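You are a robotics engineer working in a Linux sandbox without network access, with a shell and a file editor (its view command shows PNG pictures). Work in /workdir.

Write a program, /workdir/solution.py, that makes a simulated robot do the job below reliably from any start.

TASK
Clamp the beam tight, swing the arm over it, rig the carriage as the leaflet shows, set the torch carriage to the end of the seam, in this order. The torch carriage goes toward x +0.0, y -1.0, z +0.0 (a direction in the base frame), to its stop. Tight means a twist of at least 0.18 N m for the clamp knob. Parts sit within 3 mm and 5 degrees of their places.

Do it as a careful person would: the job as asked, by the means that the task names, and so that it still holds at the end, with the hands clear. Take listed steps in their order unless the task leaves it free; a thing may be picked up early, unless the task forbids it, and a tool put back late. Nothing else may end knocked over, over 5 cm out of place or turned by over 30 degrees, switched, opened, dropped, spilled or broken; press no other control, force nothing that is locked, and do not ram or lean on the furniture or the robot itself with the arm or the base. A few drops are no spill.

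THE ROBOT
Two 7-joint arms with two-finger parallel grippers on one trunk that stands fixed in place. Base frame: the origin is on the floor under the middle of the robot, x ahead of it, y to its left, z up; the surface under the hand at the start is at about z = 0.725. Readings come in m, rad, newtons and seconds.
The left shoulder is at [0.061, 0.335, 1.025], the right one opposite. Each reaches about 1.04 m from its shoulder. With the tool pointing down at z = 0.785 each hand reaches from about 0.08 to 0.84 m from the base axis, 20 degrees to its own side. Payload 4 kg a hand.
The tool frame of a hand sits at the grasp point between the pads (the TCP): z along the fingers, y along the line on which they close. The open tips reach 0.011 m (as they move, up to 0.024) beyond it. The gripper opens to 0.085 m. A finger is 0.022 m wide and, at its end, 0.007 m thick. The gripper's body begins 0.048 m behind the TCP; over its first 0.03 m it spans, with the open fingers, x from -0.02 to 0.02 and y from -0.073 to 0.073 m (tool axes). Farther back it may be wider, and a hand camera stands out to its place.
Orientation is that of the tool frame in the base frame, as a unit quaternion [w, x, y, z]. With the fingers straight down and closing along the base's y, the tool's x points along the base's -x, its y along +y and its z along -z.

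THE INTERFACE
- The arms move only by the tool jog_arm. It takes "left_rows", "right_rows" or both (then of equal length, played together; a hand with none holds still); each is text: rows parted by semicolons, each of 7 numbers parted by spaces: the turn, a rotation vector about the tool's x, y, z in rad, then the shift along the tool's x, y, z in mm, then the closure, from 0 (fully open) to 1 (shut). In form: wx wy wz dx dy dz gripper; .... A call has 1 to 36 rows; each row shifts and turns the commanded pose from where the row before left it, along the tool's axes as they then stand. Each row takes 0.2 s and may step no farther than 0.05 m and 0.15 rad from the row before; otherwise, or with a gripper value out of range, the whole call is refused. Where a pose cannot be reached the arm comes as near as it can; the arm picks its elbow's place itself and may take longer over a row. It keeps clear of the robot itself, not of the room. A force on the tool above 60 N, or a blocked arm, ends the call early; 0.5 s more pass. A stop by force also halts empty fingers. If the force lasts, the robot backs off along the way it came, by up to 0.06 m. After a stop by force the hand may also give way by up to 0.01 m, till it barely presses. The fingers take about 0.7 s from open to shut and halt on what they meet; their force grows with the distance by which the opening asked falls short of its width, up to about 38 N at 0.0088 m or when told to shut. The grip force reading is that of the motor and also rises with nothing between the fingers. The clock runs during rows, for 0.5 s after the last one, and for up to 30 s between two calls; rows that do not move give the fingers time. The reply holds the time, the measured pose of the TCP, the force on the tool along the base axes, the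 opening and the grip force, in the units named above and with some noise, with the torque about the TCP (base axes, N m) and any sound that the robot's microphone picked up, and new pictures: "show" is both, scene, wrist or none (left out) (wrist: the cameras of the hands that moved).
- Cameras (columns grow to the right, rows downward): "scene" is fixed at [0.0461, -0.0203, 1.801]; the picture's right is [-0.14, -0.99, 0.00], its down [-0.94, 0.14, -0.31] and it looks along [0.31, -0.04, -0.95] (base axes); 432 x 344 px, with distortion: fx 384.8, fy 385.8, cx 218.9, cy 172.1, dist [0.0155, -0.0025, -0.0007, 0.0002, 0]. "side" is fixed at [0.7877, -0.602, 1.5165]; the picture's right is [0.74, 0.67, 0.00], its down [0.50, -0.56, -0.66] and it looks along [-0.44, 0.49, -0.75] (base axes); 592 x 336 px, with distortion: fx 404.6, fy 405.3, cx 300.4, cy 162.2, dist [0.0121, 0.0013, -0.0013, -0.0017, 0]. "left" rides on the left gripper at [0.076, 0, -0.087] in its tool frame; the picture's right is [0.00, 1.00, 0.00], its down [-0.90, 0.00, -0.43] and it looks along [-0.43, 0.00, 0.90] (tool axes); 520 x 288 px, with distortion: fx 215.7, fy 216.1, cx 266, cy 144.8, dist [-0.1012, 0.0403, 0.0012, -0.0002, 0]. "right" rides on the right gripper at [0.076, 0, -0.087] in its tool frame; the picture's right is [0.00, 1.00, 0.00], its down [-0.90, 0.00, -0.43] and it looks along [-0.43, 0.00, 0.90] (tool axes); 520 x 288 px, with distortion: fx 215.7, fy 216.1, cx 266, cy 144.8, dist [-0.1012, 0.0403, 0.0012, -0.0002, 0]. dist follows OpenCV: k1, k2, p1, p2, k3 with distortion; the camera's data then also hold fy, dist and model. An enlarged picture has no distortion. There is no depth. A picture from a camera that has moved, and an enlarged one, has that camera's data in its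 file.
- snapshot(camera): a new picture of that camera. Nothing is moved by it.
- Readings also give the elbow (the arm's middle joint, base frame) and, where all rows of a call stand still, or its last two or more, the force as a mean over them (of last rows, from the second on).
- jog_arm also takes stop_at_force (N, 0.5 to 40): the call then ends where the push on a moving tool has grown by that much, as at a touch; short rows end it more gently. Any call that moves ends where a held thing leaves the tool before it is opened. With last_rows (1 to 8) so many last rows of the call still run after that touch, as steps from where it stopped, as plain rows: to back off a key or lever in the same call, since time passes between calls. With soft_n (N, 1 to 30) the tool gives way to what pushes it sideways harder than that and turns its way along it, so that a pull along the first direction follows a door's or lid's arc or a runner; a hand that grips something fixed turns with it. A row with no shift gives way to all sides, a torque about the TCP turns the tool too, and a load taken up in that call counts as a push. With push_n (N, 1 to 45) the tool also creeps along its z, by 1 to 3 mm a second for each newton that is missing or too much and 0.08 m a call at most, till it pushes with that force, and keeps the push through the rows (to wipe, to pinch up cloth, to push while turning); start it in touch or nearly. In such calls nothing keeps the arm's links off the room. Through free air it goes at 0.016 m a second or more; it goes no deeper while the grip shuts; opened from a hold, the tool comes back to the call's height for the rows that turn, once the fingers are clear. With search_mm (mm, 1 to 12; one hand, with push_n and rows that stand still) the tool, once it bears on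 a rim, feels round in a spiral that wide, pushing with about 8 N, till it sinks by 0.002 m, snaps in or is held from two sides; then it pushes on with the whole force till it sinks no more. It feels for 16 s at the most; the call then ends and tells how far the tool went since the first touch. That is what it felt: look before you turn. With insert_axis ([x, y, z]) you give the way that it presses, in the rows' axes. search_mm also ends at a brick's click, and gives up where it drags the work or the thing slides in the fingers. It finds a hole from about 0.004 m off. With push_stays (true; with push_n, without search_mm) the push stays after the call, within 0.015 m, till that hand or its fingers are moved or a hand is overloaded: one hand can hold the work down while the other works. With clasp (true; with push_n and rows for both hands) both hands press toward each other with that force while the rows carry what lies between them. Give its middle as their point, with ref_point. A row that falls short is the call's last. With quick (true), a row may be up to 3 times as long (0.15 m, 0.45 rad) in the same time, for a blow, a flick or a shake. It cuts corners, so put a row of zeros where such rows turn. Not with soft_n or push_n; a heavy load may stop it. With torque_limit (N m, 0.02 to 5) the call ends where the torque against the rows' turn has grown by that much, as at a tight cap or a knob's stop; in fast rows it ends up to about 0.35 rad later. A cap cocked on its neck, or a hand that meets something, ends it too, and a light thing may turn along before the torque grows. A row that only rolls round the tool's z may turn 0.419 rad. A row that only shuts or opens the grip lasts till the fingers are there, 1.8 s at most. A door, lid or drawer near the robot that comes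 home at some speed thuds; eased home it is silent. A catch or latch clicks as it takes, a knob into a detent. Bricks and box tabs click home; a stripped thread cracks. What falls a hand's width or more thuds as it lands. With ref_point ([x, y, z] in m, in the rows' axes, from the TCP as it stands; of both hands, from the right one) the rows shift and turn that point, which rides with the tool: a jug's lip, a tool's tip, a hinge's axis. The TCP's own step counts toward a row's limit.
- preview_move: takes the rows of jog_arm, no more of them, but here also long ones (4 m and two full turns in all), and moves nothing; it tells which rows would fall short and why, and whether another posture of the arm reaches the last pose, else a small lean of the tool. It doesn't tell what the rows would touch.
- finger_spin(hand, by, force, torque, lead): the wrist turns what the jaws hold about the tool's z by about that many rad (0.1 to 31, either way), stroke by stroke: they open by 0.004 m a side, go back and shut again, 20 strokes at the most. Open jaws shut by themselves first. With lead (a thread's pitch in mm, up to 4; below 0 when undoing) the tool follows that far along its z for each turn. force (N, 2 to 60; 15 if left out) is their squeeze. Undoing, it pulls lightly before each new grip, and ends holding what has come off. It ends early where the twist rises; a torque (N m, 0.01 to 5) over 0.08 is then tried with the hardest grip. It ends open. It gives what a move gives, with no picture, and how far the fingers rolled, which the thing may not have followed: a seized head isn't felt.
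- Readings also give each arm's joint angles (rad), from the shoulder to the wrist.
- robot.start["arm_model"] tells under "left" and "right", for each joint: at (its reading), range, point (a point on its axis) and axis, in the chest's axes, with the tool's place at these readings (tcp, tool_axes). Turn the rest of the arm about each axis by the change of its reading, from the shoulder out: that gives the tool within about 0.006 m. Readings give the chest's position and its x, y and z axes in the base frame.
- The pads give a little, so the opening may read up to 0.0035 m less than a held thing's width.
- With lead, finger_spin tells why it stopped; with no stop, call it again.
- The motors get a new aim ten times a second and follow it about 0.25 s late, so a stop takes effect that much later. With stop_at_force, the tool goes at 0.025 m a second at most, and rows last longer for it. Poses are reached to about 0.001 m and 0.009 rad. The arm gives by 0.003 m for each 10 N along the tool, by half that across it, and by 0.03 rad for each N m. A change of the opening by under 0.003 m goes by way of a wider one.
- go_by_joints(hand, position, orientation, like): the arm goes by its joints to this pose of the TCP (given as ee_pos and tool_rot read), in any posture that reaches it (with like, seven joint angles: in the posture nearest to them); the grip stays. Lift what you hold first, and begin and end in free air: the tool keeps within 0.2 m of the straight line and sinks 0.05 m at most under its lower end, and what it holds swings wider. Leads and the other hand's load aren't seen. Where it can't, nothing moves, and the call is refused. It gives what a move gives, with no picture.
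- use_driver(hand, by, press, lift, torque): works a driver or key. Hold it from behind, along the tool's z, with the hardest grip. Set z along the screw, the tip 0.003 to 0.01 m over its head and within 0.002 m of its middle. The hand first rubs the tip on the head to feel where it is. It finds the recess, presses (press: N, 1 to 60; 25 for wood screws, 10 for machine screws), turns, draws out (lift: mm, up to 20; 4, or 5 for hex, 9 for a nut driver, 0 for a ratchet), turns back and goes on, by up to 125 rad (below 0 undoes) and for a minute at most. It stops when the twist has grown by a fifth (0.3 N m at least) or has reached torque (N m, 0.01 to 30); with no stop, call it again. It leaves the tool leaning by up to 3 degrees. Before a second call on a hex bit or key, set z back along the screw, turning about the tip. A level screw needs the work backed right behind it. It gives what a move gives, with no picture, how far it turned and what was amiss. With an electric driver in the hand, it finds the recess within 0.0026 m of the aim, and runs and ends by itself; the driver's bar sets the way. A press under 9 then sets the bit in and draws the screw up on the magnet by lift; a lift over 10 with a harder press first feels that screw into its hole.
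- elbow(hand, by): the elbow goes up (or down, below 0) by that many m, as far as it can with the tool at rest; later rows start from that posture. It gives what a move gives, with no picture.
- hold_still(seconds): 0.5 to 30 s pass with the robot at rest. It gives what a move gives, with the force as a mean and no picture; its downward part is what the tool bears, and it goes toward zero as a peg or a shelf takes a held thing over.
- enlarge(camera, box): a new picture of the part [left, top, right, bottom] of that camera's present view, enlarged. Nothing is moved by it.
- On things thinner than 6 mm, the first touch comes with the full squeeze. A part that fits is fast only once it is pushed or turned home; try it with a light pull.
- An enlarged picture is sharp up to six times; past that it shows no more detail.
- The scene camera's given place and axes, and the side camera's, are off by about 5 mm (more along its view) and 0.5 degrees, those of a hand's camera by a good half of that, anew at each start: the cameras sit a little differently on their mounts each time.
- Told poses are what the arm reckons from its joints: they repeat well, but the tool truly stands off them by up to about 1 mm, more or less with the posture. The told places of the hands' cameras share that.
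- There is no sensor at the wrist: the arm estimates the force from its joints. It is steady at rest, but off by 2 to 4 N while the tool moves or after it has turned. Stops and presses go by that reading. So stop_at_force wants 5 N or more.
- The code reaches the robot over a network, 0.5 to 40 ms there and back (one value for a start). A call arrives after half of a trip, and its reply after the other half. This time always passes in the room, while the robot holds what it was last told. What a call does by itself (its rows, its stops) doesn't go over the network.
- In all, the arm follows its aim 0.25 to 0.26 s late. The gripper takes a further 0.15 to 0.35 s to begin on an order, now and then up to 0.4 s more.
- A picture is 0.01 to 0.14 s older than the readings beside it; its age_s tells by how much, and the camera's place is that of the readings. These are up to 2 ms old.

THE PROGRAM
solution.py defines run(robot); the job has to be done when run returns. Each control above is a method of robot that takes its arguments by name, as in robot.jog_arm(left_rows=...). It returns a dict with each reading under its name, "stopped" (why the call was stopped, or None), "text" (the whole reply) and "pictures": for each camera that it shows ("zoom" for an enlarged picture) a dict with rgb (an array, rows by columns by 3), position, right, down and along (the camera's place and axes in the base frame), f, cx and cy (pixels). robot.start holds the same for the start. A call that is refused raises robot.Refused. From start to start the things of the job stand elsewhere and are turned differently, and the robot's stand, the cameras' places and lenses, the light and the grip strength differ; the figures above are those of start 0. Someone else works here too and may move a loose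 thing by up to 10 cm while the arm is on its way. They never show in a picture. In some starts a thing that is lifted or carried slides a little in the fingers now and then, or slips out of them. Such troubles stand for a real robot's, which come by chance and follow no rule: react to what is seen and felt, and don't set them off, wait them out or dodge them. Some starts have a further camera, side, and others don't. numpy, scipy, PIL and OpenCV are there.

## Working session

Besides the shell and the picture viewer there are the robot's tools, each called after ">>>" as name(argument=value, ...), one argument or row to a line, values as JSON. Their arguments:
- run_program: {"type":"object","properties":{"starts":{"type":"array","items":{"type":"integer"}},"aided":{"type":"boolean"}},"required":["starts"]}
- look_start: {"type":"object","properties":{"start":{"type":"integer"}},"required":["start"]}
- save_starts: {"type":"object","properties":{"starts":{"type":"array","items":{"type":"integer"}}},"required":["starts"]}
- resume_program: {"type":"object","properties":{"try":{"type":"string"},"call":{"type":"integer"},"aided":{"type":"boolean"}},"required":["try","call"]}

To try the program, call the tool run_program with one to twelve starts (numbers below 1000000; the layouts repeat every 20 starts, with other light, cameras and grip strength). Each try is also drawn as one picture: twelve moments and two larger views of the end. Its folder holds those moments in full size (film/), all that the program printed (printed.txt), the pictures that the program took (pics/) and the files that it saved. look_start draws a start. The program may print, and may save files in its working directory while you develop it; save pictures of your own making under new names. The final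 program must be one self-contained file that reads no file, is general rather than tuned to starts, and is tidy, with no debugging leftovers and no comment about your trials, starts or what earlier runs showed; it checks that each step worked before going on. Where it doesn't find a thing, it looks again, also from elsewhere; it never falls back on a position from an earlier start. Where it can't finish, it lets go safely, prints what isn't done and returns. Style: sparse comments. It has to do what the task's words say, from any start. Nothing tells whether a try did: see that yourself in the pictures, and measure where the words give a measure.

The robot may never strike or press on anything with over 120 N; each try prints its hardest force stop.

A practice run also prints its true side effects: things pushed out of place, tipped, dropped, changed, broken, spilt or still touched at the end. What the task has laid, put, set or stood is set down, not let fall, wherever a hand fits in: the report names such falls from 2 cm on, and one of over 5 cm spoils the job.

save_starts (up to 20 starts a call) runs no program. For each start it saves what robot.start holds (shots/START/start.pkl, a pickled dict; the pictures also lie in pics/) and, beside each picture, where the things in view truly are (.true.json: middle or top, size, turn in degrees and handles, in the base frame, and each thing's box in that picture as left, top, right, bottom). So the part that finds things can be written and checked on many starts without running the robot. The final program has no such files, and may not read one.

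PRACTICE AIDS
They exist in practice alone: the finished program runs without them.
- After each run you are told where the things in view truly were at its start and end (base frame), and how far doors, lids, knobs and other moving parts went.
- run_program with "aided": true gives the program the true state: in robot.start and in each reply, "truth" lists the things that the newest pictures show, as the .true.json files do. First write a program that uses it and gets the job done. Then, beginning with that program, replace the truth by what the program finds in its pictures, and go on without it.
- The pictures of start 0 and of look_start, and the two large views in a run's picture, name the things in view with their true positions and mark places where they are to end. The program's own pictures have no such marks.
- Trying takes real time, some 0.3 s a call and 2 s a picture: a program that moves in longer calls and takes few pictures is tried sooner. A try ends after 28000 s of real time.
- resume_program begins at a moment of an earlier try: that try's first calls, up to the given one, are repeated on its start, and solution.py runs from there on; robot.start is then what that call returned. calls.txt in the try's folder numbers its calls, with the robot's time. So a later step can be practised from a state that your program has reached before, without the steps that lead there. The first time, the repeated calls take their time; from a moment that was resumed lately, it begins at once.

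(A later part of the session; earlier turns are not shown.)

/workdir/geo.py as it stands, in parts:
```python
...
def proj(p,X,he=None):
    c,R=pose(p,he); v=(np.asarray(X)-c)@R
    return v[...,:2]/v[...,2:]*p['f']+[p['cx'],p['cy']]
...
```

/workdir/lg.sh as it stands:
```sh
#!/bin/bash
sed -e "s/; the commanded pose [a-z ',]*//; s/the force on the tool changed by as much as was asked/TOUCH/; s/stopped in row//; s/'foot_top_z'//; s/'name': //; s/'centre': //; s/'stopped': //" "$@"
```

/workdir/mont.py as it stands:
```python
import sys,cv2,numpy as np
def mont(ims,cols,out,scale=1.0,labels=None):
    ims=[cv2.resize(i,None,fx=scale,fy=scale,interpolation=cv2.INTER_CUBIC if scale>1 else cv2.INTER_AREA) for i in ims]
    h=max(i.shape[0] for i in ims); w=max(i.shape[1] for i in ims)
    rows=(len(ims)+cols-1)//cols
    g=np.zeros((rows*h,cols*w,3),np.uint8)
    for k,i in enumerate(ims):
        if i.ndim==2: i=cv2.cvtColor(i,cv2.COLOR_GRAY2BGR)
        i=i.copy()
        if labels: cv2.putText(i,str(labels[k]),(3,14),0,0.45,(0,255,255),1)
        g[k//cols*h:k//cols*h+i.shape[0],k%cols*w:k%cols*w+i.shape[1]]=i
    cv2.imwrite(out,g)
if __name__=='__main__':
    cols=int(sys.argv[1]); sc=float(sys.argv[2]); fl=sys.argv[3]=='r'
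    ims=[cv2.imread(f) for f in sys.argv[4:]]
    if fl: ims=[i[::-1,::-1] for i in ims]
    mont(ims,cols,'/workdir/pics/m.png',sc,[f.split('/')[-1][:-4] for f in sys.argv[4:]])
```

>>> resume_program(
  try="009_start26",
  call=190,
  aided=true,
)

```text
start 26: the program ran to its end; ended at 769 s after 110 calls; force stops 0; side effects: none; picture: runs/010_start26/film.png
truly, at the start (base frame, m): short tacked beam middle [0.341, -0.016, 0.737], turned -89.0 degrees; clamp strap middle [0.425, 0.291, 0.731], turned 82.0 degrees; clamp strap middle [0.358, -0.291, 0.731], turned 26.0 degrees; brake disc middle [0.466, 0.426, 0.73], turned -80.0 degrees; mini wire spool middle [0.662, 0.349, 0.738], turned 42.0 degrees; clamp knob middle [0.405, 0.355, 0.733], turned -42.0 degrees; clamp knob middle [0.414, -0.366, 0.733], turned 152.0 degrees; machine torch middle [0.495, -0.279, 0.798], turned -82.0 degrees; push handle middle [0.504, -0.344, 0.835], turned -82.0 degrees; spool cap middle [0.59, 0.294, 0.733], turned 19.0 degrees; torch carriage middle [0.561, 0.125, 0.767], slid to 0.0 (shut 0.0, open 0.22); torch block middle [0.499, -0.309, 0.771], turned -82.0 degrees; swing arm middle [0.561, 0.065, 0.861], turned to 0.0 degrees (shut 0.0, open 90.0); seam rig leaflet middle [0.732, -0.042, 0.858], turned -90.0 degrees
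truly, at the end (base frame, m): short tacked beam middle [0.451, 0.0, 0.759], turned -90.0 degrees; clamp strap middle [0.421, 0.16, 0.778], turned 90.0 degrees; clamp strap middle [0.419, -0.16, 0.778], turned 90.0 degrees; brake disc middle [0.561, -0.05, 0.782], turned -80.0 degrees; mini wire spool middle [0.561, -0.049, 0.8], turned 42.0 degrees; clamp knob middle [0.42, 0.16, 0.792], turned -162.0 degrees; clamp knob middle [0.42, -0.16, 0.792], turned -9.0 degrees; machine torch middle [0.451, -0.11, 0.85], turned -90.0 degrees; push handle middle [0.561, -0.154, 0.799], turned -90.0 degrees; spool cap middle [0.561, -0.05, 0.821], turned 15.0 degrees; torch carriage middle [0.561, -0.095, 0.767], slid to 0.22 (shut 0.0, open 0.22); swing arm middle [0.516, -0.11, 0.861], turned to 89.9 degrees (shut 0.0, open 90.0); torch block middle [0.499, -0.309, 0.771], turned -82.0 degrees; seam rig leaflet middle [0.732, -0.042, 0.858], turned -90.0 degrees
truly, parts that move: torch carriage slides from 0 (shut) to 220 (open) mm: 0 at the start, 0 to 220 on the way, 220 at the end; swing arm turns from 0 (shut) to 90 (open) degrees: 0 at the start, 0 to 90 on the way, 89.9 at the end
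, -1.0, 0.0], 'now': 0.22, 'shut_open': [0.0, 0.22]} [-61.    0.8 118.5]
 764.9 r go        [ 562.9 -155.4  274.3] e [ 1.6  0.3 -0.7] [-3.  3. -8.] F [ 0.1 -0.6  1.6] w 0.0396 0.0 j7 -1.754 
 766.3 r go        [ 451.8 -147.6  374.9] e [ 1.8  2.4 -0.1] [-3.  6. -6.] F [-0.4 -2.1  1.6] w 0.0396 0.0 j7 -1.913 
 768.6 r go        [ 451.9 -147.9  375.3] e [1.9 2.1 0.3] [-4.  7. -7.] F [-0.5 -3.1  2.1] w 0.0396 0.1 j7 -1.911 
[{'name': 'short tacked beam', 'centre': [0.451, 0.0, 0.759], 'size': [0.36, 0.025, 0.025], 'yaw': -90.0, 'tilt': 0, 'foot_top_z': [0.747, 0.772]}, {'name': 'clamp strap', 'centre': [0.421, 0.16, 0.778], 'size': [0.022, 0.072, 0.012], 'yaw': 90.0, 'tilt': 0, 'foot_top_z': [0.772, 0.784]}, {'name': 'clamp strap', 'centre': [0.419, -0.16, 0.778], 'size': [0.022, 0.072, 0.012], 'yaw': 90.0, 'tilt': 0, 'foot_top_z': [0.772, 0.784]}, {'name': 'brake disc', 'centre': [0.561, -0.05, 0.782], 'size': [0.04, 0.04, 0.01], 'yaw': -80.0, 'tilt': 0, 'foot_top_z': [0.777, 0.787]}, {'name': 'mini wire spool', 'centre': [0.561, -0.049, 0.8], 'size': [0.058, 0.058, 0.026], 'yaw': 42.0, 'tilt': 0, 'foot_top_z': [0.787, 0.813]}, {'name': 'clamp knob', 'centre': [0.42, 0.16, 0.792], 'size': [0.028, 0.028, 0.017], 'yaw': -162.0, 'tilt': 0, 'foot_top_z': [0.784, 0.801]}, {'name': 'clamp knob', 'centre': [0.42, -0.16, 0.792], 'size': [0.028, 0.028, 0.017], 'yaw': -9.0, 'tilt': 0, 'foot_top_z': [0.784, 0.801]}, {'name': 'machine torch', 'centre': [0.451, -0.11, 0.85], 'size': [0.027, 0.027, 0.136], 'yaw': -90.0, 'tilt': 0, 'foot_top_z': [0.782, 0.918]}, {'name': 'push handle', 'centre': [0.561, -0.154, 0.799], 'size': [0.024, 0.024, 0.065], 'yaw': -90.0, 'tilt': 2, 'foot_top_z': [0.766, 0.832]}, {'name': 'spool cap', 'centre': [0.561, -0.05, 0.821], 'size': [0.024, 0.024, 0.016],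 'yaw': 15.0, 'tilt': 0, 'foot_top_z': [0.813, 0.829]}, {'name': 'torch carriage', 'centre': [0.561, -0.095, 0.767], 'moves': 'slides', 'axis': [0.0, -1.0, 0.0], 'now': 0.22, 'shut_open': [0.0, 0.22]}, {'name': 'swing arm', 'centre': [0.516, -0.11, 0.861], 'handles': [[0.501, -0.11, 0.861]], 'moves': 'turns', 'axis': [0.0, 0.0, -1.0], 'pivot': [0.561, -0.11, 0.85], 'now': 89.9, 'shut_open': [0.0, 90.0]}, {'name': 'torch block', 'centre': [0.499, -0.309, 0.771], 'size': [0.12, 0.07, 0.093], 'yaw': -82.0, 'tilt': 0, 'foot_top_z': [0.725, 0.818]}, {'name': 'seam rig leaflet', 'centre': [0.732, -0.042, 0.858], 'size': [0.42, 0.193, 0.265], 'yaw': -90.0, 'tilt': 0, 'foot_top_z': [0.725, 0.99]}]
```

```bash
cd /workdir; ./lg.sh runs/010*/printed.txt | grep -v -E " (go|align|down) |^(left|right|chest)" | cut -c1-200 | head -70
```

```text
   truth {'spool cap', [0.566, 0.191, 0.821], 'yaw': 16.0, 'tilt': 0, : [0.813, 0.829]} [ 1.1  0.2 78.3]
 619.2 l grip      [565.8 191.3 116.4] e [-0.2  0.3  1.2] [0. 3. 0.] F [ 0.1  0.  -0.2] w 0.0236 29.4 j7 -1.676 
   truth {'spool cap', [0.565, 0.191, 0.851], 'yaw': 15.0, 'tilt': 0, : [0.843, 0.859]} [-0.4 -0.9 20.1]
   truth {'spool cap', [0.56, 0.17, 0.835], 'yaw': 15.0, 'tilt': 0, : [0.827, 0.843]} [ 0.2 -0.8 20.4]
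 627.1 l set       [561.6 170.  117.9] e [ 0.6 -0.   7.7] [ 0.  3. -0.] F [-1.4 -1.1  2.1] w 0.0236 29.3 j7 -1.714 {" 7 (left hand): TOUCH"}
   truth {'spool cap', [0.561, 0.17, 0.823], 'yaw': 15.0, 'tilt': 0, : [0.815, 0.831]} [ 0.  -0.5 19.9]
 628.3 l press     [561.7 170.1 117.9] e [0.1 0.1 2. ] [0. 3. 0.] F [-2.  -1.   4.5] w 0.0236 29.8 j7 -1.714 
 629.4 l press     [561.6 170.1 117.8] e [0.  0.1 3.9] [-3. -6.  0.] F [-1.  -0.1  8. ] w 0.0236 29.6 j7 -1.714 
 630.5 l press     [561.6 170.1 117.6] e [0.  0.1 5.7] [-3. -6.  0.] F [-1.8  0.4 10.7] w 0.0236 29.7 j7 -1.714 
 631.6 l press     [561.1 170.2 116.6] e [-0.5  0.1  1. ] [-1. -4. -0.] F [-2.8  1.3 12.3] w 0.0236 29.9 j7 -1.714 {'heard': 'snap'}
 633.2 l grip      [561.2 170.2 116.6] e [-0.4  0.1  1. ] [-1. -1. -0.] F [-0.6  0.2  0.1] w 0.0404 0.2 j7 -1.712 
   truth {'spool cap', [0.561, 0.17, 0.821], 'yaw': 15.0, 'tilt': 0, : [0.813, 0.829]} [-0.6  0.4 73.6]
   truth {'push handle', [0.504, -0.344, 0.835], 'yaw': -82.0, 'tilt': 0, : [0.803, 0.868]} [ 0.4  0.5 88.4]
 656.0 r grip      [ 503.5 -343.6  139.3] e [-0.5  0.4  0.1] [1. 4. 8.] F [-0.2 -0.5  0.3] w 0.024 30.0 j7 -1.15 
   truth {'push handle', [0.503, -0.344, 0.865], 'yaw': -82.0, 'tilt': 0, : [0.833, 0.898]} [ 0.4  0.7 29.1]
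   truth {'push handle', [0.561, 0.067, 0.815], 'yaw': -90.0, 'tilt': 0, : [0.782, 0.847]} [-0.2  0.2 28.6]
 682.6 r set       [561.4  67.4 103.4] e [ 0.4  0.4 10.2] [-0. -0.  6.] F [-0.3 -0.1 -1. ] w 0.024 30.2 j7 -2.066 {" 8 (right hand): TOUCH"}
   truth {'push handle', [0.561, 0.067, 0.799], 'yaw': -90.0, 'tilt': 0, : [0.767, 0.832]} [ 0.4  0.4 29.4]
 683.7 r press     [561.4  67.4 103.4] e [0. 0. 2.] [-0. -0. -0.] F [-1.  -0.9  2.3] w 0.024 29.8 j7 -2.066 
 684.9 r press     [561.4  67.4 103.4] e [0. 0. 4.] [-0.  3. -0.] F [-1.4 -1.7  5.8] w 0.024 30.0 j7 -2.066 
 686.0 r press     [561.5  67.5 103.2] e [0.1 0.1 5.8] [-0.  3. -0.] F [-2.6 -2.7  8.3] w 0.024 29.6 j7 -2.066 
 687.1 r press     [561.4  67.4 102.2] e [-0.1 -0.1  1. ] [-0.  3. -0.] F [-4.2 -3.1  9.9] w 0.024 29.9 j7 -2.066 
 688.8 r grip      [561.3  67.3 102.2] e [-0.2 -0.2  1. ] [-0. -0. -0.] F [-1.6 -1.4 -1.2] w 0.0396 0.1 j7 -2.066 
   truth {'push handle', [0.561, 0.067, 0.798], 'yaw': -90.0, 'tilt': 0, : [0.766, 0.831]} [ 0.1  0.4 83. ]
   truth {'machine torch', [0.495, -0.279, 0.798], 'yaw': -82.0, 'tilt': 0, : [0.73, 0.866]} [  0.2   0.1 113.7]
 703.5 r grip      [ 494.8 -278.2  127.6] e [-0.2  0.8  0.6] [ 2. -1.  0.] F [-1.   1.7  2.6] w 0.0268 29.3 j7 -1.307 
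   truth {'machine torch', [0.495, -0.28, 0.898], 'yaw': -82.0, 'tilt': 0, : [0.83, 0.966]} [ 1.1  0.2 54.8]
   truth {'machine torch', [0.451, 0.109, 0.942], 'yaw': -90.0, 'tilt': 0, : [0.874, 1.01]} [ 1.5  0.5 54.3]
 735.6 r set       [451.3 110.9 179.7] e [0.3 0.9 7.7] [ 6. -3. -3.] F [-1.  -1.6 -2.3] w 0.0268 29.9 j7 -2.251 {" 33 (right hand): TOUCH", 'heard': 'snap'}
   truth {'machine torch', [0.451, 0.11, 0.85], 'yaw': -90.0, 'tilt': 0, : [0.782, 0.918]} [ 1.2  0.5 54.7]
 736.8 r press     [451.3 110.5 179.7] e [ 0.  -0.4  2. ] [ 1. -1.  6.] F [-1.2  1.7  1.7] w 0.0268 29.3 j7 -2.25 
 737.9 r press     [451.3 110.4 179.7] e [ 0.  -0.5  4. ] [ 1. -1.  6.] F [-2.   0.8  5.4] w 0.0268 30.3 j7 -2.25 
 739.0 r press     [451.3 110.4 179.7] e [ 0.  -0.5  6. ] [ 1. -1.  6.] F [-2.4  0.6  8. ] w 0.0268 30.3 j7 -2.25 
 740.1 r press     [451.3 110.4 179.7] e [0. 0. 2.] [-3. -0.  0.] F [-3.9 -0.6 10.7] w 0.0268 29.8 j7 -2.251 
 742.1 r grip      [451.3 110.  179.7] e [ 0.  -0.4  2. ] [-1. -1.  0.] F [-1.7 -1.3 -0.7] w 0.0432 0.0 j7 -2.25 
   truth {'machine torch', [0.451, 0.109, 0.85], 'yaw': -90.0, 'tilt': 0, : [0.782, 0.918]} [  0.6   0.4 107.1]
 751.8 r grip      [561.2  67.3 100.5] e [0.2 0.3 0.3] [-3.  0.  3.] F [ 0.3 -0.4  2.1] w 0.024 22.1 j7 -2.084 
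 754.3 r slide     [561.1 -32.8 100.3] e [0.1 0.2 0.1] [-0. -0.  3.] F [-0.8  5.   0. ] w 0.024 22.7 j7 -1.911 
 757.2 r slide     [ 561.3 -143.3  100.5] e [ 0.3 -0.3  0.3] [-0. -0.  3.] F [0.1 2.5 0.6] w 0.024 22.3 j7 -1.714 
 760.1 r slide     [ 561.3 -155.7  100.9] e [0.3 7.3 0.7] [ 4. -1. 11.] F [-1.5  1.6  1.4] w 0.024 22.5 j7 -1.681 {" 10 (right hand): TOUCH"}
 761.2 r grip      [ 561.5 -156.8  101.1] e [ 0.2 -1.1  0.2] [-10.   4.  -8.] F [ 0.3 -1.   0.9] w 0.0396 0.0 j7 -1.693 
   truth {'torch carriage', [0.561, -0.095, 0.767], 'moves': 'slides', 'axis': [0.0, -1.0, 0.0], 'now': 0.22, 'shut_open': [0.0, 0.22]} [-61.    0.8 118.5]
[{'short tacked beam', [0.451, 0.0, 0.759], 'size': [0.36, 0.025, 0.025], 'yaw': -90.0, 'tilt': 0, : [0.747, 0.772]}, {'name': 'clamp strap', 'centre': [0.421, 0.16, 0.778], 'size': [0.022, 0.072, 0.0
```

```bash
cd /workdir; python3 -c "
from geo import *
L=pickle.load(open('runs/009_start26/log.pkl','rb'))+pickle.load(open('runs/010_start26/log.pkl','rb'))
S=[p for p in L if p['tag'] in ('held brake disc','set brake disc','held mini wire spool','set mini wire spool','held spool cap','set spool cap','pre push handle','held push handle','set push handle','pre machine torch','held machine torch','set machine torch')]
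mont([p['rgb'][:,:,::-1] for p in S],4,'pics/m.png',0.85,[p['tag'] for p in S])
ims=[]
for p in L:
  if p['tag'].startswith('side'):
    x,z=np.meshgrid(np.arange(-40,41,0.2),np.arange(30,-140,-0.2))
    X=np.stack([0.42+x/1000,-0.1+0*x,1.02+z/1000],-1)
    uv=proj(p,X).astype(np.float32)
    im=cv2.remap(p['rgb'],uv[...,0],uv[...,1],cv2.INTER_CUBIC)[:,:,::-1]
    im=np.ascontiguousarray((255*(im/255.)**0.6).astype(np.uint8))
    for k in range(-130,31,10):
        cv2.line(im,(0,150-5*k),(120,150-5*k),(0,160,0),1); cv2.putText(im,str(k),(0,148-5*k),0,0.35,(0,0,255))
    ims.append(im)
mont(ims,2,'pics/m2.png')
"; grep -n -E "^(5[0-9]|24[0-9]|23[0-9]) " runs/010_start26/calls.txt | head -30 | tr '\n' ' '
```

```text
50:50 71.3 s jog_arm 51:51 71.3 s enlarge 52:52 72.2 s jog_arm 53:53 76.5 s jog_arm 54:54 78.1 s jog_arm 55:55 79.2 s jog_arm 56:56 80.3 s jog_arm 57:57 81.4 s jog_arm 58:58 81.4 s enlarge 59:59 83.7 s jog_arm 230:230 657.9 s enlarge 231:231 659.0 s jog_arm 232:232 661.9 s jog_arm 233:233 663.5 s jog_arm 234:234 668.6 s jog_arm 235:235 671.9 s jog_arm 236:236 671.9 s enlarge 237:237 674.4 s jog_arm 238:238 677.6 s jog_arm 239:239 679.3 s jog_arm 240:240 680.4 s jog_arm 241:241 680.4 s enlarge 242:242 682.6 s jog_arm 243:243 682.6 s enlarge 244:244 683.7 s jog_arm 245:245 684.9 s jog_arm 246:246 686.0 s jog_arm 247:247 687.1 s jog_arm 248:248 688.8 s jog_arm 249:249 690.8 s jog_arm 
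```

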